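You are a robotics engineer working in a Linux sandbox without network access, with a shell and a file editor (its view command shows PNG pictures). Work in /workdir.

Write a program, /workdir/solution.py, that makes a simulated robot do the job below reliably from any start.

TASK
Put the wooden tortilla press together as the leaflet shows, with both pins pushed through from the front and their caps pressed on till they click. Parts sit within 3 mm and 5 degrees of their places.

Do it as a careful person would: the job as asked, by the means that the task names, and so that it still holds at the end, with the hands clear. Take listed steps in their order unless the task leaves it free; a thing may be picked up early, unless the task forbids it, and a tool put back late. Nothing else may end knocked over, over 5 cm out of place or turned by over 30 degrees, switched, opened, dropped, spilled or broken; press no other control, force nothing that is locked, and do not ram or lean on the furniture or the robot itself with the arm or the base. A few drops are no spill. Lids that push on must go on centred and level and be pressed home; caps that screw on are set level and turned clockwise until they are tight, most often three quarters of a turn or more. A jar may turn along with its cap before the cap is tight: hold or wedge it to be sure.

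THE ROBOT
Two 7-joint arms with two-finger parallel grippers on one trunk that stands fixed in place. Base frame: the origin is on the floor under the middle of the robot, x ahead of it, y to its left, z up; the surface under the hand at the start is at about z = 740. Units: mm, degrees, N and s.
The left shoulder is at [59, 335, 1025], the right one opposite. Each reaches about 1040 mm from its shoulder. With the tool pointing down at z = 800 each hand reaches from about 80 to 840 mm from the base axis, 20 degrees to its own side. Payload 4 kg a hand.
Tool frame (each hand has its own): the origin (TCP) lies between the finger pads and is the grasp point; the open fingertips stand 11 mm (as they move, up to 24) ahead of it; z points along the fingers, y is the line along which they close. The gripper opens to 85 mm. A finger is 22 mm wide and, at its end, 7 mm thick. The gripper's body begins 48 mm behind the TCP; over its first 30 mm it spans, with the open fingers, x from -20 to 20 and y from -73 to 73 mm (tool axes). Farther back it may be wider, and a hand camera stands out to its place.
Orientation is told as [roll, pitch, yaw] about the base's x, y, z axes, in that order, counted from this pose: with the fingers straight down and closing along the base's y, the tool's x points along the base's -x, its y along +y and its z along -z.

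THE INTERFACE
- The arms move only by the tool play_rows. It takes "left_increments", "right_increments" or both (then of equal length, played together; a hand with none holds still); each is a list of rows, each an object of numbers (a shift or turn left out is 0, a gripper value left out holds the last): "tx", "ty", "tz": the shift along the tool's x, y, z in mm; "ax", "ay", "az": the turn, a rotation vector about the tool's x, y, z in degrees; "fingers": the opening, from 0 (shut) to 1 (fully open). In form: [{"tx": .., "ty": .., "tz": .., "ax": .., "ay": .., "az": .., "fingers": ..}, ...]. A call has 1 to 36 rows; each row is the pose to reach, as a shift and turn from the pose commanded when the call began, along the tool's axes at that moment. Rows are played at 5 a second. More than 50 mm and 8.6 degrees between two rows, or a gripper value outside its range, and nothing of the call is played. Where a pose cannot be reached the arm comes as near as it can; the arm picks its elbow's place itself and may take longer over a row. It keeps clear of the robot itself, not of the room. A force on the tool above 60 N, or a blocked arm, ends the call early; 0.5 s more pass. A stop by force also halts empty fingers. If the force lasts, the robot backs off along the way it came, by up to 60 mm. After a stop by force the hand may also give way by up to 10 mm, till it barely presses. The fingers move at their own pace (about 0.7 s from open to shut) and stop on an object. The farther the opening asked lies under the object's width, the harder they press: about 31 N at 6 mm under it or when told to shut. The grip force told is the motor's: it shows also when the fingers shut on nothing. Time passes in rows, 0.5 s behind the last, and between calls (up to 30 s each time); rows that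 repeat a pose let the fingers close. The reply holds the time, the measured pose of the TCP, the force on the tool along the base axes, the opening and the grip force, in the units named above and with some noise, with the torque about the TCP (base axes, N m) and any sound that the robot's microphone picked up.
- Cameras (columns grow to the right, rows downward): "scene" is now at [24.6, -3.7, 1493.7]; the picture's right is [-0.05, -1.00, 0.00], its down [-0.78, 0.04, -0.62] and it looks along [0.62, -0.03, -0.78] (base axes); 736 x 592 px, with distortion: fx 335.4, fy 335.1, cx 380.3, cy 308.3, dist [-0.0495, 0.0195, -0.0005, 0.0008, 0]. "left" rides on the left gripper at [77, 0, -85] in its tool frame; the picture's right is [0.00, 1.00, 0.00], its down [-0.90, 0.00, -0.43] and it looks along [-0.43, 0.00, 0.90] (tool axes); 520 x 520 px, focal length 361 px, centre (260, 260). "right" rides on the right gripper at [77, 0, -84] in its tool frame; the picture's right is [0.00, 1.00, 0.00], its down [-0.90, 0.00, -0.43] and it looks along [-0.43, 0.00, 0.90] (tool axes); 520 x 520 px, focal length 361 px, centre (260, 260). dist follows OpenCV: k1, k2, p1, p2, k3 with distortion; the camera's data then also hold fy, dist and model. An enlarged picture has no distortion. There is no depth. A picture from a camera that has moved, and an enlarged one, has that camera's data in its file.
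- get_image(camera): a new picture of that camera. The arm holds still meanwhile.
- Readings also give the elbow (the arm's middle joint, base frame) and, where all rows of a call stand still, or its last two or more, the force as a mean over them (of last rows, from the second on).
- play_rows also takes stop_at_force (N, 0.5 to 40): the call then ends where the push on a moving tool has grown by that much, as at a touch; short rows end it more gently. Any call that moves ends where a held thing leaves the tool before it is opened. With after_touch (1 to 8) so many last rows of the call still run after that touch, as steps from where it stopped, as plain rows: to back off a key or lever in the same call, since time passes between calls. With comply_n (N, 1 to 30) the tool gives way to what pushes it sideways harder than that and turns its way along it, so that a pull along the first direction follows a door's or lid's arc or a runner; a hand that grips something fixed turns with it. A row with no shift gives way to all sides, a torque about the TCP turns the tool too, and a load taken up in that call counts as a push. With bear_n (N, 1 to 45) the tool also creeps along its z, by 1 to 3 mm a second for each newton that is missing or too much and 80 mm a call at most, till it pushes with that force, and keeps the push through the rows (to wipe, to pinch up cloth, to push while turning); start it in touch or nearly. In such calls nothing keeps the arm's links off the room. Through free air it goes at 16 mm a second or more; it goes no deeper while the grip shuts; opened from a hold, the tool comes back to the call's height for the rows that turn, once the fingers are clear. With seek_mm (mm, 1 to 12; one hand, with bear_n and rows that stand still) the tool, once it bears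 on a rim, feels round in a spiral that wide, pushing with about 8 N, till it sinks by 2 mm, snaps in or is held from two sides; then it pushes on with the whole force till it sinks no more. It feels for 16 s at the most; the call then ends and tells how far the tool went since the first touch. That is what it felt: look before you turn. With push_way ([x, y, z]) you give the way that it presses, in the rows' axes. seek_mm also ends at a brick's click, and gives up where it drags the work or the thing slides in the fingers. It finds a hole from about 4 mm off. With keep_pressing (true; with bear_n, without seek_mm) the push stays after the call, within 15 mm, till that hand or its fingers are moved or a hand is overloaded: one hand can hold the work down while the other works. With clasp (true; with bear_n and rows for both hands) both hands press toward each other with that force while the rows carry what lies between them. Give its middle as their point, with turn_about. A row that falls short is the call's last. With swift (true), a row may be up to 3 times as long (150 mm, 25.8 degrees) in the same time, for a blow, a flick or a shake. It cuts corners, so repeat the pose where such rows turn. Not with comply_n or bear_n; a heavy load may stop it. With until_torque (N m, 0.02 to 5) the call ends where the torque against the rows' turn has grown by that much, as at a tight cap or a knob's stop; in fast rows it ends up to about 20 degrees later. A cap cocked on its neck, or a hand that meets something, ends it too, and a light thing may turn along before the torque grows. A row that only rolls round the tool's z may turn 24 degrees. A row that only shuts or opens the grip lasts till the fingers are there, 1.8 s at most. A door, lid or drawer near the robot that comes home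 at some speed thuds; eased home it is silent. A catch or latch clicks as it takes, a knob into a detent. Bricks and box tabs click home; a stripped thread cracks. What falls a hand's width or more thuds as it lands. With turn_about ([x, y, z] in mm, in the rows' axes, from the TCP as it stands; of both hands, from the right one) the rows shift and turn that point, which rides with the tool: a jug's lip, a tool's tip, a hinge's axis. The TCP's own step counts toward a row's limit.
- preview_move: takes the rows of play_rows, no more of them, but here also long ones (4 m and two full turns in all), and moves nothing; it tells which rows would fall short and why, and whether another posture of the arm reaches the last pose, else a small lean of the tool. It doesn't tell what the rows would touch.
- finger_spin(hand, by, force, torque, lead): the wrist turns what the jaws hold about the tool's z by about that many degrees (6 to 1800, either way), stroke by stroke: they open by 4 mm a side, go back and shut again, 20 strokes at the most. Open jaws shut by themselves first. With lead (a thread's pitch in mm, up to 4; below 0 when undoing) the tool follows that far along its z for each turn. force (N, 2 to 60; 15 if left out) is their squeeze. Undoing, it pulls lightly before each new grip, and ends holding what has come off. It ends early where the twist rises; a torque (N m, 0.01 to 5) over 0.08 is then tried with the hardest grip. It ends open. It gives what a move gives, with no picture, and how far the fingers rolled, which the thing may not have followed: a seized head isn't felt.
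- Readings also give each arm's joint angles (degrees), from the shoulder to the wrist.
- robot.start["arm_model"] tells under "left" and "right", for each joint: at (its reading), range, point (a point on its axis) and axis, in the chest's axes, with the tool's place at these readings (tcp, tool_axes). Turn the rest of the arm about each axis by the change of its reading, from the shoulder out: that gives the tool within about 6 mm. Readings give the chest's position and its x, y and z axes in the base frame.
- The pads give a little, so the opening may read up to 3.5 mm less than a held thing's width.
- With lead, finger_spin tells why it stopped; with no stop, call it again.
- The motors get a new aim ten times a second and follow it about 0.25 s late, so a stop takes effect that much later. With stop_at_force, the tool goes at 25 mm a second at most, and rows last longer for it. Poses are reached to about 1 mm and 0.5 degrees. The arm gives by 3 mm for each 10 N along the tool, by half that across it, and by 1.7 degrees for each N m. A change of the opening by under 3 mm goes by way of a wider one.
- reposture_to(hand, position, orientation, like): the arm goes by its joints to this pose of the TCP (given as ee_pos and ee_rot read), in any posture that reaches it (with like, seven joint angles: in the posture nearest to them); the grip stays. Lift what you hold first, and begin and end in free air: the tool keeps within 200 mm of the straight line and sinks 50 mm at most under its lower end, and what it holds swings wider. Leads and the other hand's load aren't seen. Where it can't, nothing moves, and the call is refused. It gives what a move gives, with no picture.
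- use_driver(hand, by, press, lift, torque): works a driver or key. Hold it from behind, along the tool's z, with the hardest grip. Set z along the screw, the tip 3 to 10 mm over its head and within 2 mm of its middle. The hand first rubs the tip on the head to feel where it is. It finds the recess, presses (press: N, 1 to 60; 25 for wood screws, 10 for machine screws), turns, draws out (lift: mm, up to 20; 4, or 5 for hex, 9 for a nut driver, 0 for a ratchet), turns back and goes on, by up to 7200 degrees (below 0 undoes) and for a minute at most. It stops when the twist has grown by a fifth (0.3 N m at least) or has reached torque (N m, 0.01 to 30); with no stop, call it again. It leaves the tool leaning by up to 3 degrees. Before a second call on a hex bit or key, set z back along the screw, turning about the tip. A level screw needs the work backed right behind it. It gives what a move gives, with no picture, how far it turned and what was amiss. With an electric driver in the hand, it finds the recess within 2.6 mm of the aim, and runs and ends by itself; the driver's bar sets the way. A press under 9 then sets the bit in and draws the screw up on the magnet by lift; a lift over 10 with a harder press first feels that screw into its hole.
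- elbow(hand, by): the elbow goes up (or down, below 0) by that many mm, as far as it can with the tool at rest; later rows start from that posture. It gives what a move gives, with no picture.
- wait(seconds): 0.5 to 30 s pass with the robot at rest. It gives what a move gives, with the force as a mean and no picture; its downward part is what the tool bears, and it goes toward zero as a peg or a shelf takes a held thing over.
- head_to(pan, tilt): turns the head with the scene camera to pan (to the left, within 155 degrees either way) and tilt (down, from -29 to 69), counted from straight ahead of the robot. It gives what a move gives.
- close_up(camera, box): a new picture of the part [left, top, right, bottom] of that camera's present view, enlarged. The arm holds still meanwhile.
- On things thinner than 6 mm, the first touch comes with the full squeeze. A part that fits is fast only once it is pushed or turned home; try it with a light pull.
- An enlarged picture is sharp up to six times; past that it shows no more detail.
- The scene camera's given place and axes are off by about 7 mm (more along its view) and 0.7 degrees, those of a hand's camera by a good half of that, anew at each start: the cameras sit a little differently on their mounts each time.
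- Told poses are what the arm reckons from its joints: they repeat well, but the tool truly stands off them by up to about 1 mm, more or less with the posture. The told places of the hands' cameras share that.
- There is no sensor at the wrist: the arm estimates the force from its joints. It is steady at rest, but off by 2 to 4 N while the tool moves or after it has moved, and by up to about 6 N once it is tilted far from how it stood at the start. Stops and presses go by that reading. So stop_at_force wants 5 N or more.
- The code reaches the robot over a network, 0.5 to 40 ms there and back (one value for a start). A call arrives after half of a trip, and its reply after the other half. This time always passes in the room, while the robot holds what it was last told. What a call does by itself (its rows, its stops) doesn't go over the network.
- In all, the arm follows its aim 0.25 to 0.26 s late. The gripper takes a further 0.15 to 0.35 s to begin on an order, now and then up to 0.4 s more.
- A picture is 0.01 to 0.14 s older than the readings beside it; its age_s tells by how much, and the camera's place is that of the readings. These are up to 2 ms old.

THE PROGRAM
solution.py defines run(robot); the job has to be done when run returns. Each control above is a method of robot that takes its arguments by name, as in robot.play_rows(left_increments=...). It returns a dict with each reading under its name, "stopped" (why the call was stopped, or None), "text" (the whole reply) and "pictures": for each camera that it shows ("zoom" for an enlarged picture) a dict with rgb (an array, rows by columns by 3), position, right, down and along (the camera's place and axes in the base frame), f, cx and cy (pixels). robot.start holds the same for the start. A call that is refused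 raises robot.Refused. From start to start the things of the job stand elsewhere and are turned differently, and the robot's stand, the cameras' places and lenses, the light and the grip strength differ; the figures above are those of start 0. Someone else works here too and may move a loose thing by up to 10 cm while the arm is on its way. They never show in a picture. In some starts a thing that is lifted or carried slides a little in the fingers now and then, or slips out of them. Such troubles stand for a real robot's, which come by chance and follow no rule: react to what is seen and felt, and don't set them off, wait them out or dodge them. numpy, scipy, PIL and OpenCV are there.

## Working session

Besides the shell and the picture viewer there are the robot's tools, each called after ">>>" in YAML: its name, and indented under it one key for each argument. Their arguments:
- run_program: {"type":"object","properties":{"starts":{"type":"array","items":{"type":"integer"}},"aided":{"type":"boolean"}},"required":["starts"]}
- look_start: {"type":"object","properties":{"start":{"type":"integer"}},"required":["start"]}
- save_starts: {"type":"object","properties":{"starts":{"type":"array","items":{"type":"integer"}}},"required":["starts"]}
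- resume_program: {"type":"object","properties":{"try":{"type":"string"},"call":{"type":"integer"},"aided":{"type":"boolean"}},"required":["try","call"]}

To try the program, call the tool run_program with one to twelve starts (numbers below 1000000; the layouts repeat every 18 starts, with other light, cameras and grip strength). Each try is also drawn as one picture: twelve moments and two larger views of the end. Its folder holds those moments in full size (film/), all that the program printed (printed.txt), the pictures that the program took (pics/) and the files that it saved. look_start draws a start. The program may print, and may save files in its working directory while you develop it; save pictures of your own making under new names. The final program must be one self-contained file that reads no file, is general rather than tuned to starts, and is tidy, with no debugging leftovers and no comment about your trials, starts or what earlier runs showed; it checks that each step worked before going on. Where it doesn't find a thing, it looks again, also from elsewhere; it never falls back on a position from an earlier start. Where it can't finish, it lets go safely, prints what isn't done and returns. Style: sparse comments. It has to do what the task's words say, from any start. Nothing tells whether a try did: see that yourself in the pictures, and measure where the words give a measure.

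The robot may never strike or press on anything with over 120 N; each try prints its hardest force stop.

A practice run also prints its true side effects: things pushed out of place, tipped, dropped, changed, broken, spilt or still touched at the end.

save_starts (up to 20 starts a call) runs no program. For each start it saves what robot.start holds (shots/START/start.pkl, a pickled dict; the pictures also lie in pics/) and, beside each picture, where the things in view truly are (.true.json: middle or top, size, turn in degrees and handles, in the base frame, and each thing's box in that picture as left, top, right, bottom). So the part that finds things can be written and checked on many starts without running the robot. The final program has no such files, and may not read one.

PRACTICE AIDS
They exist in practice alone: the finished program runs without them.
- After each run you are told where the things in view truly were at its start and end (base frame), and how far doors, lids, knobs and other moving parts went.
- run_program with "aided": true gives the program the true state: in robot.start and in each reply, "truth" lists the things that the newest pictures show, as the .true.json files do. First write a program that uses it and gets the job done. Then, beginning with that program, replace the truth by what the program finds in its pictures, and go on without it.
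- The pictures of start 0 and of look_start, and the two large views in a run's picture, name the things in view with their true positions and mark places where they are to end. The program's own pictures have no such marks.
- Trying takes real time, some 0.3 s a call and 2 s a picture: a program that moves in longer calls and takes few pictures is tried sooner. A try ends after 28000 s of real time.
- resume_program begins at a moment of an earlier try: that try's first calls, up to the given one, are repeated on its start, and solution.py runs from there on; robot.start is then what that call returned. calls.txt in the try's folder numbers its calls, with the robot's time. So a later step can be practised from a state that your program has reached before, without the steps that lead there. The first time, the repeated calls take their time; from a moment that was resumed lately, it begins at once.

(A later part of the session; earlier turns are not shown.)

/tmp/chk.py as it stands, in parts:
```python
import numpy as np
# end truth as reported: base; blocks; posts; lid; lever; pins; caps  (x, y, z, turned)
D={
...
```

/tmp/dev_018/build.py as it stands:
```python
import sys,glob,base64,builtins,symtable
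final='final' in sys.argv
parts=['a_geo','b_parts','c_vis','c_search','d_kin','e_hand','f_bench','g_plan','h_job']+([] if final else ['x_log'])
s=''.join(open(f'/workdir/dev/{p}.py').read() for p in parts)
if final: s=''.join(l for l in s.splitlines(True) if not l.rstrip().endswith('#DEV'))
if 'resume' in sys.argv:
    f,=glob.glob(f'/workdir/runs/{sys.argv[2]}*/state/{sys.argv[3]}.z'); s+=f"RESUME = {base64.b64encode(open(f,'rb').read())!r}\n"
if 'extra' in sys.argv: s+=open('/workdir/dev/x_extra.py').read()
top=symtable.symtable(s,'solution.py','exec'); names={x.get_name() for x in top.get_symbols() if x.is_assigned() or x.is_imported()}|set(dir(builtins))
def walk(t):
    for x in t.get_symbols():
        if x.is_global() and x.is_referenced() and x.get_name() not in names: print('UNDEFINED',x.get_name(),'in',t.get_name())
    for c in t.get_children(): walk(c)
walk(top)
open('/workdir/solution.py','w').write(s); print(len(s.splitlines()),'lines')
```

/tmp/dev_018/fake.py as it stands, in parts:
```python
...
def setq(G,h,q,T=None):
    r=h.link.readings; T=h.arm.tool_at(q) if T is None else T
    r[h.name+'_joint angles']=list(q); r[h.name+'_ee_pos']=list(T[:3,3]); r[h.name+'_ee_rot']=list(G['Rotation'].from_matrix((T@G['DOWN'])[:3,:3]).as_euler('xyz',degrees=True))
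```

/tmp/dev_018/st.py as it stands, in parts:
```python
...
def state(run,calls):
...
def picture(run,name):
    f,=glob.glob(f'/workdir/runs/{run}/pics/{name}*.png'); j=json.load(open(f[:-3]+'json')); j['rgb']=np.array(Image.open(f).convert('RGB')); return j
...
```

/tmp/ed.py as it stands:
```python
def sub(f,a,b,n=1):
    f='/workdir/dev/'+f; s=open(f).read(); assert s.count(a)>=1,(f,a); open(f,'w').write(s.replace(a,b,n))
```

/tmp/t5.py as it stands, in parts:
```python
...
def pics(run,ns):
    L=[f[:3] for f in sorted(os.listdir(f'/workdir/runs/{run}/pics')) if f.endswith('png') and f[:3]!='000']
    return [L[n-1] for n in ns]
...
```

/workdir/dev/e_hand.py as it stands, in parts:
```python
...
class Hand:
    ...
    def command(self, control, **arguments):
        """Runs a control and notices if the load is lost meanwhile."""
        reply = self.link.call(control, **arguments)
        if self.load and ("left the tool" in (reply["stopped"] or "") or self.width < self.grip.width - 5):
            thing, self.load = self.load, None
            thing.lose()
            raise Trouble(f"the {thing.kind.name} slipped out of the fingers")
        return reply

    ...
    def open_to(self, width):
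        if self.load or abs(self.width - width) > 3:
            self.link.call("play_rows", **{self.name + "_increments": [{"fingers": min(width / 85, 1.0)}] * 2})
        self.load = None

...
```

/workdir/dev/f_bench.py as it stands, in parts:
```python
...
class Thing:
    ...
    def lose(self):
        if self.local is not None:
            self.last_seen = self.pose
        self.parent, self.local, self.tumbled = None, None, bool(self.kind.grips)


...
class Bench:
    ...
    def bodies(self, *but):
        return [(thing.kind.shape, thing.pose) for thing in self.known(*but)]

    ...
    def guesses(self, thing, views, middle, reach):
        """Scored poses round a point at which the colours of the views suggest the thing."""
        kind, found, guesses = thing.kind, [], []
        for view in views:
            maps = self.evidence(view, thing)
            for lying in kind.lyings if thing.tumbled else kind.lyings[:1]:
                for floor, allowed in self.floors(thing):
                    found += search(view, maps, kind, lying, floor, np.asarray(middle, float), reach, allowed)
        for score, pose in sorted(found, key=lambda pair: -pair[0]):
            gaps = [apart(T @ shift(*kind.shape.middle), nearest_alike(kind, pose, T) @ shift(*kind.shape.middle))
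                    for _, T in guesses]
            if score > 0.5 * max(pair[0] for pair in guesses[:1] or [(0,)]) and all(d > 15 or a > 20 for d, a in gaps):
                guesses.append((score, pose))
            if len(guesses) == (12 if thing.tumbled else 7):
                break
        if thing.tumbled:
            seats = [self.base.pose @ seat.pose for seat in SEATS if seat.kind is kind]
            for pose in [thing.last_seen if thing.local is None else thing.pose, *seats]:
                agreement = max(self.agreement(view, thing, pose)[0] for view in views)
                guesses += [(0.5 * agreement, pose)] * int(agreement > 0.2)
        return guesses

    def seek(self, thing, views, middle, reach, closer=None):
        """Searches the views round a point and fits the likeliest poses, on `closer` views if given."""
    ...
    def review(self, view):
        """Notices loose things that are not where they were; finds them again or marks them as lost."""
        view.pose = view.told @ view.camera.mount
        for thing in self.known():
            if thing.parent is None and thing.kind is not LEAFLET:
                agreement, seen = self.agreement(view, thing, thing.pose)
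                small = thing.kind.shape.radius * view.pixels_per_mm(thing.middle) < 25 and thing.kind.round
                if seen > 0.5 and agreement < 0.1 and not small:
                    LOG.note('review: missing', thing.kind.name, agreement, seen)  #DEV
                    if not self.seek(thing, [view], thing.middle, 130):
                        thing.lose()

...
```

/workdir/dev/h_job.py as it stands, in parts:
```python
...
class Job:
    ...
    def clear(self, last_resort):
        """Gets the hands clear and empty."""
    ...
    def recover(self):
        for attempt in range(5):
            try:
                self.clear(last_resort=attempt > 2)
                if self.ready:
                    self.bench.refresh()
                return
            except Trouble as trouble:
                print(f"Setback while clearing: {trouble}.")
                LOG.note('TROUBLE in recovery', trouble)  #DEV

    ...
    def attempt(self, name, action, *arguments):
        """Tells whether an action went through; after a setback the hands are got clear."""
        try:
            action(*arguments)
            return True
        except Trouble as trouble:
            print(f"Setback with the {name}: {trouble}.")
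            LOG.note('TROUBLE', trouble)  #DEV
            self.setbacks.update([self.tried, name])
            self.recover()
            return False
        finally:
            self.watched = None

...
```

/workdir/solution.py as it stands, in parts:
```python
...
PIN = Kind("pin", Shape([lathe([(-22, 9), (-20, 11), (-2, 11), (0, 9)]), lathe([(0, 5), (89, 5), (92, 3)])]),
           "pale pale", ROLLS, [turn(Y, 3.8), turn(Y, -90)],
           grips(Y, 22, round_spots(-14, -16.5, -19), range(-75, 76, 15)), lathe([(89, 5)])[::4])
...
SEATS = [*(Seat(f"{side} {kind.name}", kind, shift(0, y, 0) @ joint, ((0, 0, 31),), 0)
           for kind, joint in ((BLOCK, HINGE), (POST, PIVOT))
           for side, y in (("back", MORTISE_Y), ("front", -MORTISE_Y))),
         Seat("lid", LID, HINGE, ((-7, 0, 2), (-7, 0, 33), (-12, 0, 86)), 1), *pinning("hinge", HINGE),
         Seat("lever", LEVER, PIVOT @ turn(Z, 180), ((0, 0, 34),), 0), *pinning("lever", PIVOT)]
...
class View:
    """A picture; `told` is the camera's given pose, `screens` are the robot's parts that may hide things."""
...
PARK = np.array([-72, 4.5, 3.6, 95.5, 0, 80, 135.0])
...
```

View /tmp/a.png

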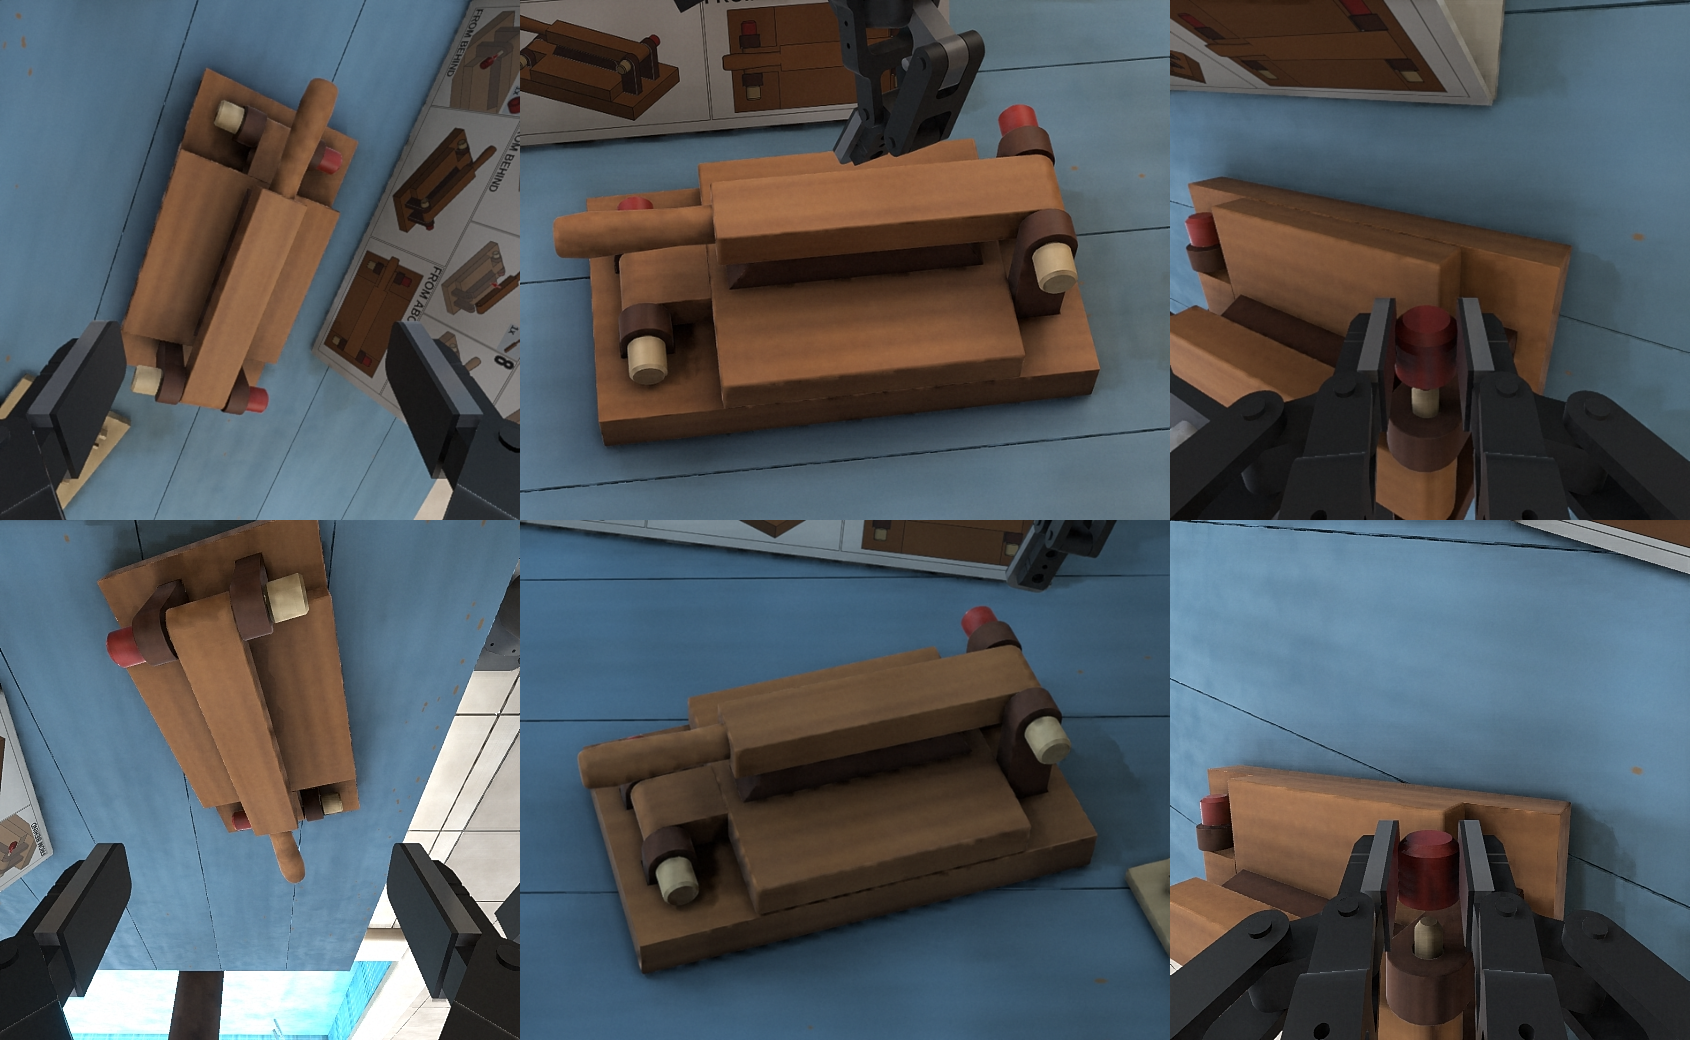

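```bash
cd /workdir/dev; export PYTHONPATH=$PYTHONPATH:.:/tmp; cp -r /workdir/dev /tmp/dev_019; cp ../solution.py /tmp/solution_019.py; python3 - <<'E'
from ed import sub
sub('f_bench.py','''            seats = [self.base.pose @ seat.pose for seat in SEATS if seat.kind is kind]
            for pose in [thing.last_seen if thing.local is None else thing.pose, *seats]:
''','''            last = thing.last_seen if thing.local is None else thing.pose
            seats = [self.base.pose @ seat.pose for seat in SEATS if seat.kind is kind]
            for pose in seats if last is None else [last, *seats]:
''')
sub('f_bench.py','''                    if not self.seek(thing, [view], thing.middle, 130):
                        thing.lose()''','''                    if not self.seek(thing, [view], thing.middle, 130) and thing is not self.base:
                        thing.lose()''')
sub('e_hand.py','''            thing, self.load = self.load, None
            thing.lose()
''','''            thing = self.load
            thing.lose()
            self.open_to(self.grip.width + 8)
''')
sub('h_job.py','''                return
            except Trouble as trouble:
                print(f"Setback while clearing''','''                return
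            except Exception as trouble:
                print(f"Setback while clearing''')
sub('h_job.py','''        """Tells whether an action went through; after a setback the hands are got clear."""
        try:
            action(*arguments)
            return True
        except Trouble as trouble:''','''        """Tells whether an action went through; whatever stops it, the hands are got clear."""
        try:
            action(*arguments)
            return True
        except Exception as trouble:''')
E
python3 build.py final; diff /tmp/solution_019.py ../solution.py; awk '{print $1,$2,$4}' ../runs/019_start406/calls.txt | sed -n '275,345p' | tr '\n' ';'
cat > /tmp/t11.py <<'E'
from t5 import *
LOG.pics=False
job,b=state('018_start320',212)
for h in b.hands: setq(G,h,PARK)
v=View(picture('018_start320',pics('018_start320',(79,))[0]),b.scene); v.screens=[x for h in b.hands for x in h.bodies()]
th=[t for t in b.things if t.kind is PIN and t.local is None][0]; th.last_seen=None
print(b.seek(th,[v],(470,-160,760),170))
E
echo; python3 /tmp/t11.py | cut -c1-160
```

```text
2329 lines
832c832
<             thing, self.load = self.load, None
---
>             thing = self.load
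833a834
>             self.open_to(self.grip.width + 8)
1168a1170
>             last = thing.last_seen if thing.local is None else thing.pose
1170c1172
<             for pose in [thing.last_seen if thing.local is None else thing.pose, *seats]:
---
>             for pose in seats if last is None else [last, *seats]:
1266c1268
<                     if not self.seek(thing, [view], thing.middle, 130):
---
>                     if not self.seek(thing, [view], thing.middle, 130) and thing is not self.base:
2287c2289
<             except Trouble as trouble:
---
>             except Exception as trouble:
2296c2298
<         """Tells whether an action went through; after a setback the hands are got clear."""
---
>         """Tells whether an action went through; whatever stops it, the hands are got clear."""
2300c2302
<         except Trouble as trouble:
---
>         except Exception as trouble:
275 558.9 play_rows;276 562.4 play_rows;277 564.1 play_rows;278 565.5 play_rows;279 570.1 reposture_to;280 571.3 reposture_to;281 575.4 reposture_to;282 575.5 get_image;283 575.5 close_up;284 580.3 reposture_to;285 582.3 reposture_to;286 587.3 play_rows;287 592.1 reposture_to;288 597.8 reposture_to;289 599.4 reposture_to;290 602.2 reposture_to;291 603.3 play_rows;292 605.9 play_rows;293 607.2 play_rows;294 608.7 play_rows;295 610.8 play_rows;296 613.3 reposture_to;297 615.7 reposture_to;298 615.7 get_image;299 615.8 close_up;300 615.8 close_up;301 615.9 close_up;302 627.0 play_rows;303 629.9 reposture_to;304 632.8 reposture_to;305 632.8 get_image;306 633.1 close_up;307 635.4 play_rows;308 639.1 play_rows;309 640.8 play_rows;310 642.1 play_rows;311 646.4 reposture_to;312 650.6 reposture_to;313 654.9 reposture_to;314 654.9 get_image;315 654.9 close_up;316 666.0 reposture_to;317 671.5 reposture_to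;318 674.8 play_rows;319 674.9 get_image;320 674.9 close_up;321 674.9 close_up;322 677.1 play_rows;323 679.6 play_rows;324 679.6 get_image;325 679.6 close_up;326 679.7 close_up;327 683.6 play_rows;328 683.7 get_image;329 683.7 close_up;330 683.8 close_up;331 689.5 play_rows;332 689.6 get_image;333 689.6 close_up;334 689.6 close_up;335 694.0 play_rows;336 694.1 get_image;337 694.1 close_up;338 694.1 close_up;339 696.9 play_rows;340 698.4 play_rows;341 699.9 play_rows;342 699.9 get_image;343 700.0 close_up;344 700.0 close_up;345 708.1 reposture_to;
seek pin [0.44, 0.42, 0.38, 0.37, 0.37, 0.33, 0.33, 0.25, 0.25] 162 0.77
fit  ['scene'] q 0.77 [0.77] pin at [ 451.6 -185.5  758.4] yaw -41.0 dx [ 0.  -0.1 -0.   0.   0.   1.4] sd [0.8 0.6 1.  0.6 0.6 0.8] sh 0.77/72
True
```

>>> run_program:
  starts: [412,413,414,415,416,417,418,419,420,421,422,423]

```text
start 412: the program ran to its end; ended at 760 s after 371 calls; force stops 0; side effects: none; picture: runs/020_start412/film.png
truly, at the start (base frame, mm): wooden press base middle [469.0, 14.0, 755.0], turned 97.0 degrees; short hinge block middle [455.0, 404.0, 765.0], turned 158.0 degrees; tall lever post middle [574.0, 390.0, 792.0], turned 44.0 degrees; short hinge block middle [534.0, 336.0, 765.0], turned 30.0 degrees; tall lever post middle [280.0, 120.0, 792.0], turned -75.0 degrees; wooden press lid middle [578.0, -291.0, 766.0], turned -29.0 degrees; wooden press lever middle [441.0, 253.0, 753.0], turned 7.0 degrees; wooden hinge pin middle [361.0, -207.0, 761.0], turned -95.0 degrees; wooden hinge pin middle [356.0, -261.0, 761.0], turned -95.0 degrees; pin cap middle [351.0, -322.0, 761.0], turned -95.0 degrees; pin cap middle [346.0, -376.0, 761.0], turned -95.0 degrees; pin rest middle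 [353.0, -291.0, 750.0], turned -95.0 degrees; leaflet middle [780.0, 101.0, 873.0], turned -101.0 degrees
truly, at the end (base frame, mm): wooden press base middle [469.0, 13.0, 755.0], turned 97.0 degrees; short hinge block middle [485.0, 130.0, 773.0], turned 96.0 degrees; tall lever post middle [513.0, -97.0, 800.0], turned 96.0 degrees; short hinge block middle [426.0, 123.0, 773.0], turned -83.0 degrees; tall lever post middle [453.0, -104.0, 800.0], turned -83.0 degrees; wooden press lid middle [468.0, 27.0, 796.0], turned -84.0 degrees; wooden press lever middle [467.0, 27.0, 836.0], turned -83.0 degrees; wooden hinge pin middle [452.0, 126.0, 782.0], turned -83.0 degrees; wooden hinge pin middle [478.0, -101.0, 835.0], turned -84.0 degrees; pin cap middle [506.0, 132.0, 782.0], turned -83.0 degrees; pin cap middle [533.0, -95.0, 835.0], turned -84.0 degrees
Setback with the back lever post: the lever post slipped out of the fingers.
The press is assembled.

start 413: the program ran to its end; ended at 732 s after 367 calls; force stops 0; side effects: none; picture: runs/020_start413/film.png
truly, at the start (base frame, mm): wooden press base middle [597.0, -118.0, 755.0], turned 12.0 degrees; short hinge block middle [414.0, 256.0, 765.0], turned -100.0 degrees; tall lever post middle [504.0, 435.0, 792.0], turned 82.0 degrees; short hinge block middle [754.0, 243.0, 765.0], turned 162.0 degrees; tall lever post middle [490.0, 321.0, 792.0], turned 173.0 degrees; wooden press lid middle [608.0, -382.0, 766.0], turned 74.0 degrees; wooden press lever middle [470.0, 104.0, 753.0], turned -159.0 degrees; wooden hinge pin middle [384.0, -307.0, 761.0], turned -85.0 degrees; wooden hinge pin middle [389.0, -362.0, 761.0], turned -85.0 degrees; pin cap middle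 [394.0, -422.0, 761.0], turned -85.0 degrees; pin cap middle [398.0, -477.0, 761.0], turned -85.0 degrees; pin rest middle [391.0, -392.0, 750.0], turned -85.0 degrees; leaflet middle [899.0, -95.0, 873.0], turned -92.0 degrees
truly, at the end (base frame, mm): wooden press base middle [597.0, -118.0, 755.0], turned 12.0 degrees; tall lever post middle [479.0, -112.0, 800.0], turned -168.0 degrees; short hinge block middle [703.0, -65.0, 773.0], turned -168.0 degrees; tall lever post middle [491.0, -171.0, 800.0], turned -168.0 degrees; wooden press lid middle [611.0, -115.0, 796.0], turned -169.0 degrees; wooden press lever middle [612.0, -116.0, 836.0], turned -169.0 degrees; wooden hinge pin middle [709.0, -90.0, 782.0], turned -168.0 degrees; wooden hinge pin middle [485.0, -137.0, 835.0], turned -168.0 degrees; pin cap middle [720.0, -144.0, 782.0], turned -168.0 degrees; pin cap middle [496.0, -191.0, 835.0], turned -168.0 degrees
The press is assembled.

start 414: the program ran to its end; ended at 727 s after 370 calls; force stops 0; side effects: none; picture: runs/020_start414/film.png
truly, at the start (base frame, mm): wooden press base middle [550.0, 79.0, 755.0], turned 68.0 degrees; short hinge block middle [437.0, 422.0, 765.0], turned 44.0 degrees; tall lever post middle [514.0, 294.0, 792.0], turned 92.0 degrees; short hinge block middle [670.0, 359.0, 765.0], turned -4.0 degrees; tall lever post middle [729.0, 344.0, 792.0], turned 138.0 degrees; wooden press lid middle [700.0, -411.0, 766.0], turned 55.0 degrees; wooden press lever middle [773.0, 54.0, 753.0], turned 85.0 degrees; wooden hinge pin middle [454.0, -211.0, 761.0], turned -85.0 degrees; wooden hinge pin middle [459.0, -266.0, 761.0], turned -85.0 degrees; pin cap middle [464.0,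 -326.0, 761.0], turned -85.0 degrees; pin cap middle [469.0, -381.0, 761.0], turned -85.0 degrees; pin rest middle [461.0, -296.0, 750.0], turned -85.0 degrees
truly, at the end (base frame, mm): wooden press base middle [550.0, 79.0, 755.0], turned 68.0 degrees; short hinge block middle [620.0, 174.0, 773.0], turned -112.0 degrees; tall lever post middle [535.0, -38.0, 800.0], turned 68.0 degrees; short hinge block middle [564.0, 196.0, 773.0], turned 68.0 degrees; tall lever post middle [479.0, -16.0, 800.0], turned 68.0 degrees; wooden press lid middle [555.0, 92.0, 796.0], turned -112.0 degrees; wooden press lever middle [557.0, 93.0, 836.0], turned -112.0 degrees; wooden hinge pin middle [588.0, 187.0, 782.0], turned -111.0 degrees; wooden hinge pin middle [504.0, -25.0, 835.0], turned -112.0 degrees; pin cap middle [640.0, 167.0, 782.0], turned -111.0 degrees; pin cap middle [555.0, -46.0, 835.0], turned -112.0 degrees
The press is assembled.

start 415: the program ran to its end; ended at 738 s after 361 calls; force stops 0; side effects: none; picture: runs/020_start415/film.png
truly, at the start (base frame, mm): wooden press base middle [607.0, -6.0, 755.0], turned 67.0 degrees; short hinge block middle [660.0, 255.0, 765.0], turned 77.0 degrees; tall lever post middle [467.0, 206.0, 792.0], turned -89.0 degrees; short hinge block middle [413.0, 9.0, 765.0], turned 116.0 degrees; tall lever post middle [557.0, 286.0, 792.0], turned -88.0 degrees; wooden press lid middle [734.0, -413.0, 766.0], turned 121.0 degrees; wooden press lever middle [442.0, 392.0, 753.0], turned -86.0 degrees; wooden hinge pin middle [501.0, -261.0, 761.0], turned -102.0 degrees; wooden hinge pin middle [489.0, -315.0, 761.0], turned -102.0 degrees; pin cap middle [477.0, -374.0, 761.0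], turned -102.0 degrees; pin cap middle [465.0, -428.0, 761.0], turned -102.0 degrees; pin rest middle [483.0, -344.0, 750.0], turned -102.0 degrees
truly, at the end (base frame, mm): wooden press base middle [607.0, -6.0, 755.0], turned 67.0 degrees; tall lever post middle [535.0, -100.0, 800.0], turned -113.0 degrees; short hinge block middle [624.0, 111.0, 773.0], turned -113.0 degrees; tall lever post middle [590.0, -123.0, 800.0], turned -113.0 degrees; wooden press lid middle [613.0, 7.0, 796.0], turned -113.0 degrees; wooden press lever middle [613.0, 8.0, 836.0], turned -113.0 degrees; wooden hinge pin middle [647.0, 101.0, 782.0], turned -112.0 degrees; wooden hinge pin middle [559.0, -109.0, 835.0], turned -113.0 degrees; pin cap middle [609.0, -131.0, 835.0], turned -113.0 degrees
The press is assembled.

start 416: the program ran to its end; ended at 708 s after 353 calls; force stops 0; side effects: none; picture: runs/020_start416/film.png
truly, at the start (base frame, mm): wooden press base middle [471.0, 90.0, 755.0], turned 85.0 degrees; short hinge block middle [365.0, 589.0, 765.0], turned 165.0 degrees; tall lever post middle [655.0, 199.0, 792.0], turned 3.0 degrees; short hinge block middle [440.0, 374.0, 765.0], turned -116.0 degrees; tall lever post middle [676.0, 453.0, 792.0], turned 177.0 degrees; wooden press lid middle [698.0, -214.0, 766.0], turned -2.0 degrees; wooden press lever middle [605.0, 411.0, 753.0], turned 86.0 degrees; wooden hinge pin middle [475.0, -161.0, 761.0], turned -84.0 degrees; wooden hinge pin middle [481.0, -216.0, 761.0], turned -84.0 degrees; pin cap middle [487.0, -276.0, 761.0], turned -84.0 degrees; pin cap middle [493.0, -331.0, 761.0], turned -84.0 degrees; pin rest middle [484.0, -246.0, 750.0], turned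 -84.0 degrees
truly, at the end (base frame, mm): wooden press base middle [471.0, 90.0, 755.0], turned 85.0 degrees; short hinge block middle [511.0, 201.0, 773.0], turned 85.0 degrees; tall lever post middle [431.0, -21.0, 800.0], turned -95.0 degrees; short hinge block middle [452.0, 207.0, 773.0], turned -95.0 degrees; tall lever post middle [491.0, -26.0, 800.0], turned 85.0 degrees; wooden press lid middle [472.0, 104.0, 796.0], turned -95.0 degrees; wooden press lever middle [473.0, 105.0, 836.0], turned -95.0 degrees; wooden hinge pin middle [476.0, 205.0, 782.0], turned -95.0 degrees; wooden hinge pin middle [457.0, -23.0, 835.0], turned -95.0 degrees; pin cap middle [531.0, 200.0, 782.0], turned -95.0 degrees; pin cap middle [511.0, -28.0, 835.0], turned -95.0 degrees
The press is assembled.

start 417: the program ran to its end; ended at 708 s after 359 calls; force stops 0; side effects: none; picture: runs/020_start417/film.png
truly, at the start (base frame, mm): wooden press base middle [450.0, -22.0, 755.0], turned -81.0 degrees; short hinge block middle [396.0, 311.0, 765.0], turned 158.0 degrees; tall lever post middle [682.0, 255.0, 792.0], turned -176.0 degrees; short hinge block middle [646.0, 369.0, 765.0], turned -97.0 degrees; tall lever post middle [371.0, 380.0, 792.0], turned -177.0 degrees; wooden press lid middle [622.0, -393.0, 766.0], turned -173.0 degrees; wooden press lever middle [419.0, 228.0, 753.0], turned 174.0 degrees; wooden hinge pin middle [352.0, -268.0, 761.0], turned -76.0 degrees; wooden hinge pin middle [365.0, -321.0, 761.0], turned -76.0 degrees; pin cap middle [379.0, -380.0, 761.0], turned -76.0 degrees; pin cap middle [392.0, -433.0, 761.0], turned -76.0 degrees; pin rest middle [372.0, -350.0, 750.0], turned -76.0 degrees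; leaflet middle [756.0, -65.0, 873.0], turned -89.0 degrees
truly, at the end (base frame, mm): wooden press base middle [450.0, -22.0, 755.0], turned -81.0 degrees; short hinge block middle [403.0, 86.0, 773.0], turned 99.0 degrees; tall lever post middle [497.0, -131.0, 800.0], turned 99.0 degrees; tall lever post middle [438.0, -140.0, 800.0], turned -81.0 degrees; wooden press lid middle [448.0, -8.0, 796.0], turned -82.0 degrees; wooden press lever middle [447.0, -8.0, 836.0], turned -82.0 degrees; wooden hinge pin middle [429.0, 90.0, 782.0], turned -81.0 degrees; wooden hinge pin middle [463.0, -136.0, 835.0], turned -81.0 degrees; pin cap middle [483.0, 98.0, 782.0], turned -81.0 degrees; pin cap middle [517.0, -128.0, 835.0], turned -81.0 degrees
The press is assembled.

start 418: the program ran to its end; ended at 793 s after 399 calls; force stops 0; side effects: none; picture: runs/020_start418/film.png
truly, at the start (base frame, mm): wooden press base middle [641.0, -45.0, 755.0], turned -159.0 degrees; short hinge block middle [386.0, 381.0, 765.0], turned -75.0 degrees; tall lever post middle [570.0, 247.0, 792.0], turned 100.0 degrees; short hinge block middle [486.0, 395.0, 765.0], turned -50.0 degrees; tall lever post middle [524.0, 299.0, 792.0], turned -166.0 degrees; wooden press lid middle [711.0, -406.0, 766.0], turned -114.0 degrees; wooden press lever middle [709.0, 453.0, 753.0], turned -180.0 degrees; wooden hinge pin middle [471.0, -248.0, 761.0], turned -89.0 degrees; wooden hinge pin middle [472.0, -303.0, 761.0], turned -89.0 degrees; pin cap middle [473.0, -363.0, 761.0], turned -89.0 degrees; pin cap middle [474.0, -418.0, 761.0], turned -89.0 degrees; pin rest middle [473.0, -333.0, 750.0], turned -89.0 degrees
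truly, at the end (base frame, mm): wooden press base middle [641.0, -45.0, 755.0], turned -159.0 degrees; short hinge block middle [759.0, -32.0, 773.0], turned 22.0 degrees; tall lever post middle [524.0, -59.0, 800.0], turned -159.0 degrees; short hinge block middle [738.0, 23.0, 773.0], turned -159.0 degrees; tall lever post middle [545.0, -114.0, 800.0], turned -159.0 degrees; wooden press lid middle [655.0, -40.0, 796.0], turned -159.0 degrees; wooden press lever middle [655.0, -40.0, 836.0], turned -159.0 degrees; wooden hinge pin middle [747.0, -1.0, 782.0], turned -159.0 degrees; wooden hinge pin middle [533.0, -82.0, 835.0], turned -159.0 degrees; pin cap middle [767.0, -52.0, 782.0], turned -159.0 degrees; pin cap middle [552.0, -133.0, 835.0], turned -159.0 degrees
Setback with the lever: the lever slipped out of the fingers.
The press is assembled.

start 419: the program ran to its end; ended at 740 s after 361 calls; force stops 0; side effects: none; picture: runs/020_start419/film.png
truly, at the start (base frame, mm): wooden press base middle [614.0, -87.0, 755.0], turned 4.0 degrees; short hinge block middle [436.0, -83.0, 765.0], turned 98.0 degrees; tall lever post middle [598.0, 419.0, 792.0], turned -171.0 degrees; short hinge block middle [532.0, 388.0, 765.0], turned 146.0 degrees; tall lever post middle [796.0, 255.0, 792.0], turned 62.0 degrees; wooden press lid middle [742.0, -442.0, 766.0], turned -16.0 degrees; wooden press lever middle [582.0, 114.0, 753.0], turned -27.0 degrees; wooden hinge pin middle [503.0, -316.0, 761.0], turned -83.0 degrees; wooden hinge pin middle [510.0, -371.0, 761.0], turned -83.0 degrees; pin cap middle [517.0, -431.0, 761.0], turned -83.0 degrees; pin cap middle [524.0, -486.0, 761.0], turned -83.0 degrees;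 pin rest middle [514.0, -401.0, 750.0], turned -83.0 degrees
truly, at the end (base frame, mm): wooden press base middle [615.0, -87.0, 755.0], turned 4.0 degrees; short hinge block middle [731.0, -110.0, 773.0], turned 3.0 degrees; tall lever post middle [503.0, -124.0, 800.0], turned 3.0 degrees; short hinge block middle [728.0, -49.0, 773.0], turned -176.0 degrees; tall lever post middle [499.0, -64.0, 800.0], turned 4.0 degrees; wooden press lid middle [629.0, -86.0, 796.0], turned -176.0 degrees; wooden press lever middle [630.0, -88.0, 836.0], turned -177.0 degrees; wooden hinge pin middle [501.0, -90.0, 835.0], turned -177.0 degrees; wooden hinge pin middle [729.0, -75.0, 782.0], turned -176.0 degrees; pin cap middle [733.0, -130.0, 782.0], turned -176.0 degrees; pin cap middle [504.0, -145.0, 835.0], turned -177.0 degrees
The press is assembled.

start 420: the program ran to its end; ended at 778 s after 385 calls; force stops 0; side effects: none; picture: runs/020_start420/film.png
truly, at the start (base frame, mm): wooden press base middle [628.0, 54.0, 755.0], turned 29.0 degrees; short hinge block middle [477.0, 253.0, 765.0], turned -107.0 degrees; tall lever post middle [627.0, 462.0, 792.0], turned -66.0 degrees; short hinge block middle [503.0, 341.0, 765.0], turned -118.0 degrees; tall lever post middle [763.0, 416.0, 792.0], turned -64.0 degrees; wooden press lid middle [738.0, -281.0, 766.0], turned -63.0 degrees; wooden press lever middle [739.0, 282.0, 753.0], turned -171.0 degrees; wooden hinge pin middle [491.0, -197.0, 761.0], turned -89.0 degrees; wooden hinge pin middle [493.0, -252.0, 761.0], turned -89.0 degrees; pin cap middle [494.0, -312.0, 761.0], turned -89.0 degrees; pin cap middle [495.0, -367.0, 761.0], turned -89.0 degrees; pin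 rest middle [493.0, -282.0, 750.0], turned -89.0 degrees
truly, at the end (base frame, mm): wooden press base middle [628.0, 53.0, 755.0], turned 29.0 degrees; short hinge block middle [713.0, 135.0, 773.0], turned -151.0 degrees; tall lever post middle [543.0, -30.0, 800.0], turned -150.0 degrees; short hinge block middle [742.0, 83.0, 773.0], turned 29.0 degrees; tall lever post middle [514.0, 23.0, 800.0], turned -151.0 degrees; wooden press lid middle [640.0, 60.0, 796.0], turned -151.0 degrees; wooden press lever middle [641.0, 59.0, 836.0], turned -150.0 degrees; wooden hinge pin middle [726.0, 112.0, 782.0], turned -151.0 degrees; wooden hinge pin middle [526.0, 0.0, 836.0], turned -151.0 degrees; pin cap middle [753.0, 64.0, 782.0], turned -151.0 degrees; pin cap middle [553.0, -48.0, 836.0], turned -150.0 degrees
Setback with the lid: the lid slipped out of the fingers.
The press is assembled.

start 421: the program ran to its end; ended at 782 s after 385 calls; force stops 0; side effects: none; picture: runs/020_start421/film.png
truly, at the start (base frame, mm): wooden press base middle [498.0, -84.0, 755.0], turned -90.0 degrees; short hinge block middle [581.0, 406.0, 765.0], turned 77.0 degrees; tall lever post middle [494.0, 119.0, 792.0], turned -69.0 degrees; short hinge block middle [434.0, 206.0, 765.0], turned -173.0 degrees; tall lever post middle [357.0, 82.0, 792.0], turned 78.0 degrees; wooden press lid middle [621.0, -384.0, 766.0], turned 97.0 degrees; wooden press lever middle [278.0, 121.0, 753.0], turned 89.0 degrees; wooden hinge pin middle [398.0, -323.0, 761.0], turned -108.0 degrees; wooden hinge pin middle [381.0, -375.0, 761.0], turned -108.0 degrees; pin cap middle [362.0, -432.0, 761.0], turned -108.0 degrees; pin cap middle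 [345.0, -485.0, 761.0], turned -108.0 degrees; leaflet middle [741.0, 31.0, 873.0], turned -90.0 degrees; pin rest middle [372.0, -403.0, 750.0], turned -108.0 degrees
truly, at the end (base frame, mm): wooden press base middle [496.0, -85.0, 755.0], turned -91.0 degrees; short hinge block middle [527.0, 29.0, 773.0], turned 89.0 degrees; tall lever post middle [466.0, -199.0, 800.0], turned -91.0 degrees; short hinge block middle [467.0, 30.0, 773.0], turned 89.0 degrees; tall lever post middle [526.0, -200.0, 800.0], turned 89.0 degrees; wooden press lid middle [495.0, -70.0, 796.0], turned -91.0 degrees; wooden press lever middle [497.0, -71.0, 836.0], turned -90.0 degrees; wooden hinge pin middle [493.0, 29.0, 782.0], turned -91.0 degrees; wooden hinge pin middle [493.0, -200.0, 836.0], turned -91.0 degrees; pin cap middle [548.0, 29.0, 782.0], turned -91.0 degrees; pin cap middle [548.0, -200.0, 836.0], turned -91.0 degrees
The press is assembled.

start 422: the program ran to its end; ended at 833 s after 398 calls; force stops 0; side effects: none; picture: runs/020_start422/film.png
truly, at the start (base frame, mm): wooden press base middle [720.0, -21.0, 755.0], turned 89.0 degrees; short hinge block middle [835.0, 338.0, 765.0], turned 170.0 degrees; tall lever post middle [438.0, 346.0, 792.0], turned 30.0 degrees; short hinge block middle [590.0, 101.0, 765.0], turned 141.0 degrees; tall lever post middle [699.0, 457.0, 792.0], turned -75.0 degrees; wooden press lid middle [733.0, -350.0, 766.0], turned -38.0 degrees; wooden press lever middle [566.0, 260.0, 753.0], turned 4.0 degrees; wooden hinge pin middle [494.0, -270.0, 761.0], turned -93.0 degrees; wooden hinge pin middle [491.0, -325.0, 761.0], turned -93.0 degrees; pin cap middle [489.0, -385.0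, 761.0], turned -93.0 degrees; pin cap middle [486.0, -440.0, 761.0], turned -93.0 degrees; pin rest middle [490.0, -355.0, 750.0], turned -93.0 degrees
truly, at the end (base frame, mm): wooden press base middle [720.0, -21.0, 755.0], turned 89.0 degrees; short hinge block middle [691.0, 94.0, 773.0], turned 89.0 degrees; tall lever post middle [749.0, -135.0, 800.0], turned -91.0 degrees; short hinge block middle [752.0, 93.0, 773.0], turned 89.0 degrees; tall lever post middle [689.0, -135.0, 800.0], turned -91.0 degrees; wooden press lid middle [720.0, -7.0, 796.0], turned -91.0 degrees; wooden press lever middle [720.0, -6.0, 836.0], turned -91.0 degrees; wooden hinge pin middle [717.0, 94.0, 782.0], turned -91.0 degrees; wooden hinge pin middle [714.0, -135.0, 835.0], turned -91.0 degrees; pin cap middle [772.0, 93.0, 782.0], turned -91.0 degrees; pin cap middle [769.0, -136.0, 835.0], turned -91.0 degrees
The press is assembled.

start 423: the program ran to its end; ended at 873 s after 430 calls; force stops 0; side effects: none; picture: runs/020_start423/film.png
truly, at the start (base frame, mm): wooden press base middle [741.0, -104.0, 755.0], turned -102.0 degrees; short hinge block middle [614.0, 195.0, 765.0], turned 137.0 degrees; tall lever post middle [673.0, 263.0, 792.0], turned -162.0 degrees; short hinge block middle [836.0, 392.0, 765.0], turned -135.0 degrees; tall lever post middle [530.0, 258.0, 792.0], turned -148.0 degrees; wooden press lid middle [765.0, -417.0, 766.0], turned -20.0 degrees; wooden press lever middle [658.0, 115.0, 753.0], turned -5.0 degrees; wooden hinge pin middle [555.0, -275.0, 761.0], turned -90.0 degrees; wooden hinge pin middle [555.0, -330.0, 761.0], turned -90.0 degrees; pin cap middle [555.0, -391.0, 761.0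], turned -90.0 degrees; pin cap middle [555.0, -446.0, 761.0], turned -90.0 degrees; pin rest middle [555.0, -360.0, 750.0], turned -90.0 degrees
truly, at the end (base frame, mm): wooden press base middle [741.0, -104.0, 755.0], turned -102.0 degrees; short hinge block middle [793.0, 2.0, 773.0], turned 78.0 degrees; tall lever post middle [688.0, -210.0, 800.0], turned -102.0 degrees; short hinge block middle [734.0, 14.0, 773.0], turned 78.0 degrees; tall lever post middle [747.0, -222.0, 800.0], turned -102.0 degrees; wooden press lid middle [744.0, -90.0, 796.0], turned -102.0 degrees; wooden press lever middle [743.0, -89.0, 836.0], turned -102.0 degrees; wooden hinge pin middle [760.0, 9.0, 782.0], turned -101.0 degrees; wooden hinge pin middle [713.0, -215.0, 835.0], turned -101.0 degrees; pin cap middle [767.0, -226.0, 835.0], turned -101.0 degrees
The press is assembled.
```

```bash
cd /workdir; cmp solution.py runs/020_start412/solution.py && echo "solution.py is the file that ran"; python3 - <<'E'
s=open('/tmp/chk.py').read()
D='''D={
412:dict(base=(469,13,755,97),block=[(485,130,773,96),(426,123,773,-83)],post=[(513,-97,800,96),(453,-104,800,-83)],lid=[(468,27,796,-84)],lever=[(467,27,836,-83)],pin=[(452,126,782,-83),(478,-101,835,-84)],cap=[(506,132,782,-83),(533,-95,835,-84)]),
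413:dict(base=(597,-118,755,12),block=[(703,-65,773,-168)],post=[(479,-112,800,-168),(491,-171,800,-168)],lid=[(611,-115,796,-169)],lever=[(612,-116,836,-169)],pin=[(709,-90,782,-168),(485,-137,835,-168)],cap=[(720,-144,782,-168),(496,-191,835,-168)]),
414:dict(base=(550,79,755,68),block=[(620,174,773,-112),(564,196,773,68)],post=[(535,-38,800,68),(479,-16,800,68)],lid=[(555,92,796,-112)],lever=[(557,93,836,-112)],pin=[(588,187,782,-111),(504,-25,835,-112)],cap=[(640,167,782,-111),(555,-46,835,-112)]),
415:dict(base=(607,-6,755,67),block=[(624,111,773,-113)],post=[(535,-100,800,-113),(590,-123,800,-113)],lid=[(613,7,796,-113)],lever=[(613,8,836,-113)],pin=[(647,101,782,-112),(559,-109,835,-113)],cap=[(609,-131,835,-113)]),
416:dict(base=(471,90,755,85),block=[(511,201,773,85),(452,207,773,-95)],post=[(431,-21,800,-95),(491,-26,800,85)],lid=[(472,104,796,-95)],lever=[(473,105,836,-95)],pin=[(476,205,782,-95),(457,-23,835,-95)],cap=[(531,200,782,-95),(511,-28,835,-95)]),
417:dict(base=(450,-22,755,-81),block=[(403,86,773,99)],post=[(497,-131,800,99),(438,-140,800,-81)],lid=[(448,-8,796,-82)],lever=[(447,-8,836,-82)],pin=[(429,90,782,-81),(463,-136,835,-81)],cap=[(483,98,782,-81),(517,-128,835,-81)]),
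418:dict(base=(641,-45,755,-159),block=[(759,-32,773,22),(738,23,773,-159)],post=[(524,-59,800,-159),(545,-114,800,-159)],lid=[(655,-40,796,-159)],lever=[(655,-40,836,-159)],pin=[(747,-1,782,-159),(533,-82,835,-159)],cap=[(767,-52,782,-159),(552,-133,835,-159)]),
419:dict(base=(615,-87,755,4),block=[(731,-110,773,3),(728,-49,773,-176)],post=[(503,-124,800,3),(499,-64,800,4)],lid=[(629,-86,796,-176)],lever=[(630,-88,836,-177)],pin=[(501,-90,835,-177),(729,-75,782,-176)],cap=[(733,-130,782,-176),(504,-145,835,-177)]),
420:dict(base=(628,53,755,29),block=[(713,135,773,-151),(742,83,773,29)],post=[(543,-30,800,-150),(514,23,800,-151)],lid=[(640,60,796,-151)],lever=[(641,59,836,-150)],pin=[(726,112,782,-151),(526,0,836,-151)],cap=[(753,64,782,-151),(553,-48,836,-150)]),
421:dict(base=(496,-85,755,-91),block=[(527,29,773,89),(467,30,773,89)],post=[(466,-199,800,-91),(526,-200,800,89)],lid=[(495,-70,796,-91)],lever=[(497,-71,836,-90)],pin=[(493,29,782,-91),(493,-200,836,-91)],cap=[(548,29,782,-91),(548,-200,836,-91)]),
422:dict(base=(720,-21,755,89),block=[(691,94,773,89),(752,93,773,89)],post=[(749,-135,800,-91),(689,-135,800,-91)],lid=[(720,-7,796,-91)],lever=[(720,-6,836,-91)],pin=[(717,94,782,-91),(714,-135,835,-91)],cap=[(772,93,782,-91),(769,-136,835,-91)]),
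423:dict(base=(741,-104,755,-102),block=[(793,2,773,78),(734,14,773,78)],post=[(688,-210,800,-102),(747,-222,800,-102)],lid=[(744,-90,796,-102)],lever=[(743,-89,836,-102)],pin=[(760,9,782,-101),(713,-215,835,-101)],cap=[(767,-226,835,-101)])}
'''
exec('import numpy as np\n'+D+s[s.index('N=dict'):])
import cv2,glob
T=[]
for n in (413,415,417,423):
    fs=sorted(glob.glob(f'runs/020_start{n}/pics/*.png')); hs=[f for f in fs if f.endswith(('left.png','right.png'))]
    T.append(np.vstack([cv2.resize(cv2.imread(f),(460,460)) for f in (hs[-1],hs[-2])]))
cv2.imwrite('/tmp/a.png',np.hstack(T))
E
grep -n -E "LOG|DEV|truth|open\(|INJECT" solution.py; grep -n "#" solution.py | grep -v -- "-----"
```

```text
solution.py is the file that ran
412 flip blockx2 0.7mm/1d postx2 0.4mm/1d lidx1 0.8mm/1d leverx1 1.1mm/0d pinx2 1.4mm/1d capx2 1.2mm/1d
413 flip blockx1 0.4mm/0d postx2 0.4mm/0d lidx1 0.0mm/1d leverx1 1.2mm/1d pinx2 1.5mm/0d capx2 1.1mm/0d
414 flip blockx2 1.0mm/0d postx2 0.5mm/0d lidx1 0.4mm/0d leverx1 1.3mm/0d pinx2 1.2mm/1d capx2 1.4mm/1d
415 flip blockx1 0.1mm/0d postx2 0.6mm/0d lidx1 0.4mm/0d leverx1 0.1mm/0d pinx2 1.2mm/1d capx1 1.0mm/0d
416 flip blockx2 1.1mm/0d postx2 0.5mm/0d lidx1 0.3mm/0d leverx1 0.7mm/0d pinx2 1.3mm/0d capx2 1.1mm/0d
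417 same blockx1 0.5mm/0d postx2 0.9mm/0d lidx1 0.3mm/1d leverx1 1.2mm/1d pinx2 1.4mm/0d capx2 1.6mm/0d
418 same blockx2 1.4mm/1d postx2 1.1mm/0d lidx1 0.7mm/0d leverx1 0.5mm/0d pinx2 1.0mm/0d capx2 1.4mm/0d
419 flip blockx2 1.1mm/1d postx2 1.1mm/1d lidx1 0.3mm/0d leverx1 2.1mm/1d pinx2 1.4mm/1d capx2 1.2mm/1d
420 flip blockx2 1.0mm/0d postx2 1.4mm/1d lidx1 0.5mm/0d leverx1 1.4mm/1d pinx2 1.1mm/0d capx2 1.5mm/1d
421 same blockx2 1.0mm/0d postx2 2.0mm/0d lidx1 1.4mm/0d leverx1 1.4mm/1d pinx2 3.1mm/0d capx2 3.5mm/0d
422 flip blockx2 1.0mm/0d postx2 1.3mm/0d lidx1 0.4mm/0d leverx1 0.3mm/0d pinx2 1.2mm/0d capx2 1.1mm/0d
423 same blockx2 1.4mm/0d postx2 0.4mm/0d lidx1 0.0mm/0d leverx1 1.2mm/0d pinx2 1.1mm/1d capx1 1.1mm/1d
276:# Bored parts have their origin in the bore, which runs along y; pins and caps point along x.
312:# Where the parts go, in the leaflet's order and the base's axes: the front is -y. `way` leads out of the seat,
313:# and the part is gauged at the point of it that has the number `hover`.
505:# Log ratios red/green and green/blue, counted from those of the table.
508:# How much a pixel of each of those colours speaks for a surface of this paint.
843:            # Rows count from the last aim; only a miss beyond the arm's usual scatter is made up for.
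902:# How far a pose may be off, in mm along and degrees about x, y and z.
1309:# Searches for a load's way: the tries, and by how much it may come nearer to the table's edge and go higher.
1314:# A leg is a chain of tool poses from a stance out into free air, with the arm's postures along it.
1763:            # A jammed pin would drag the press along: it is left to settle in the bores.
```

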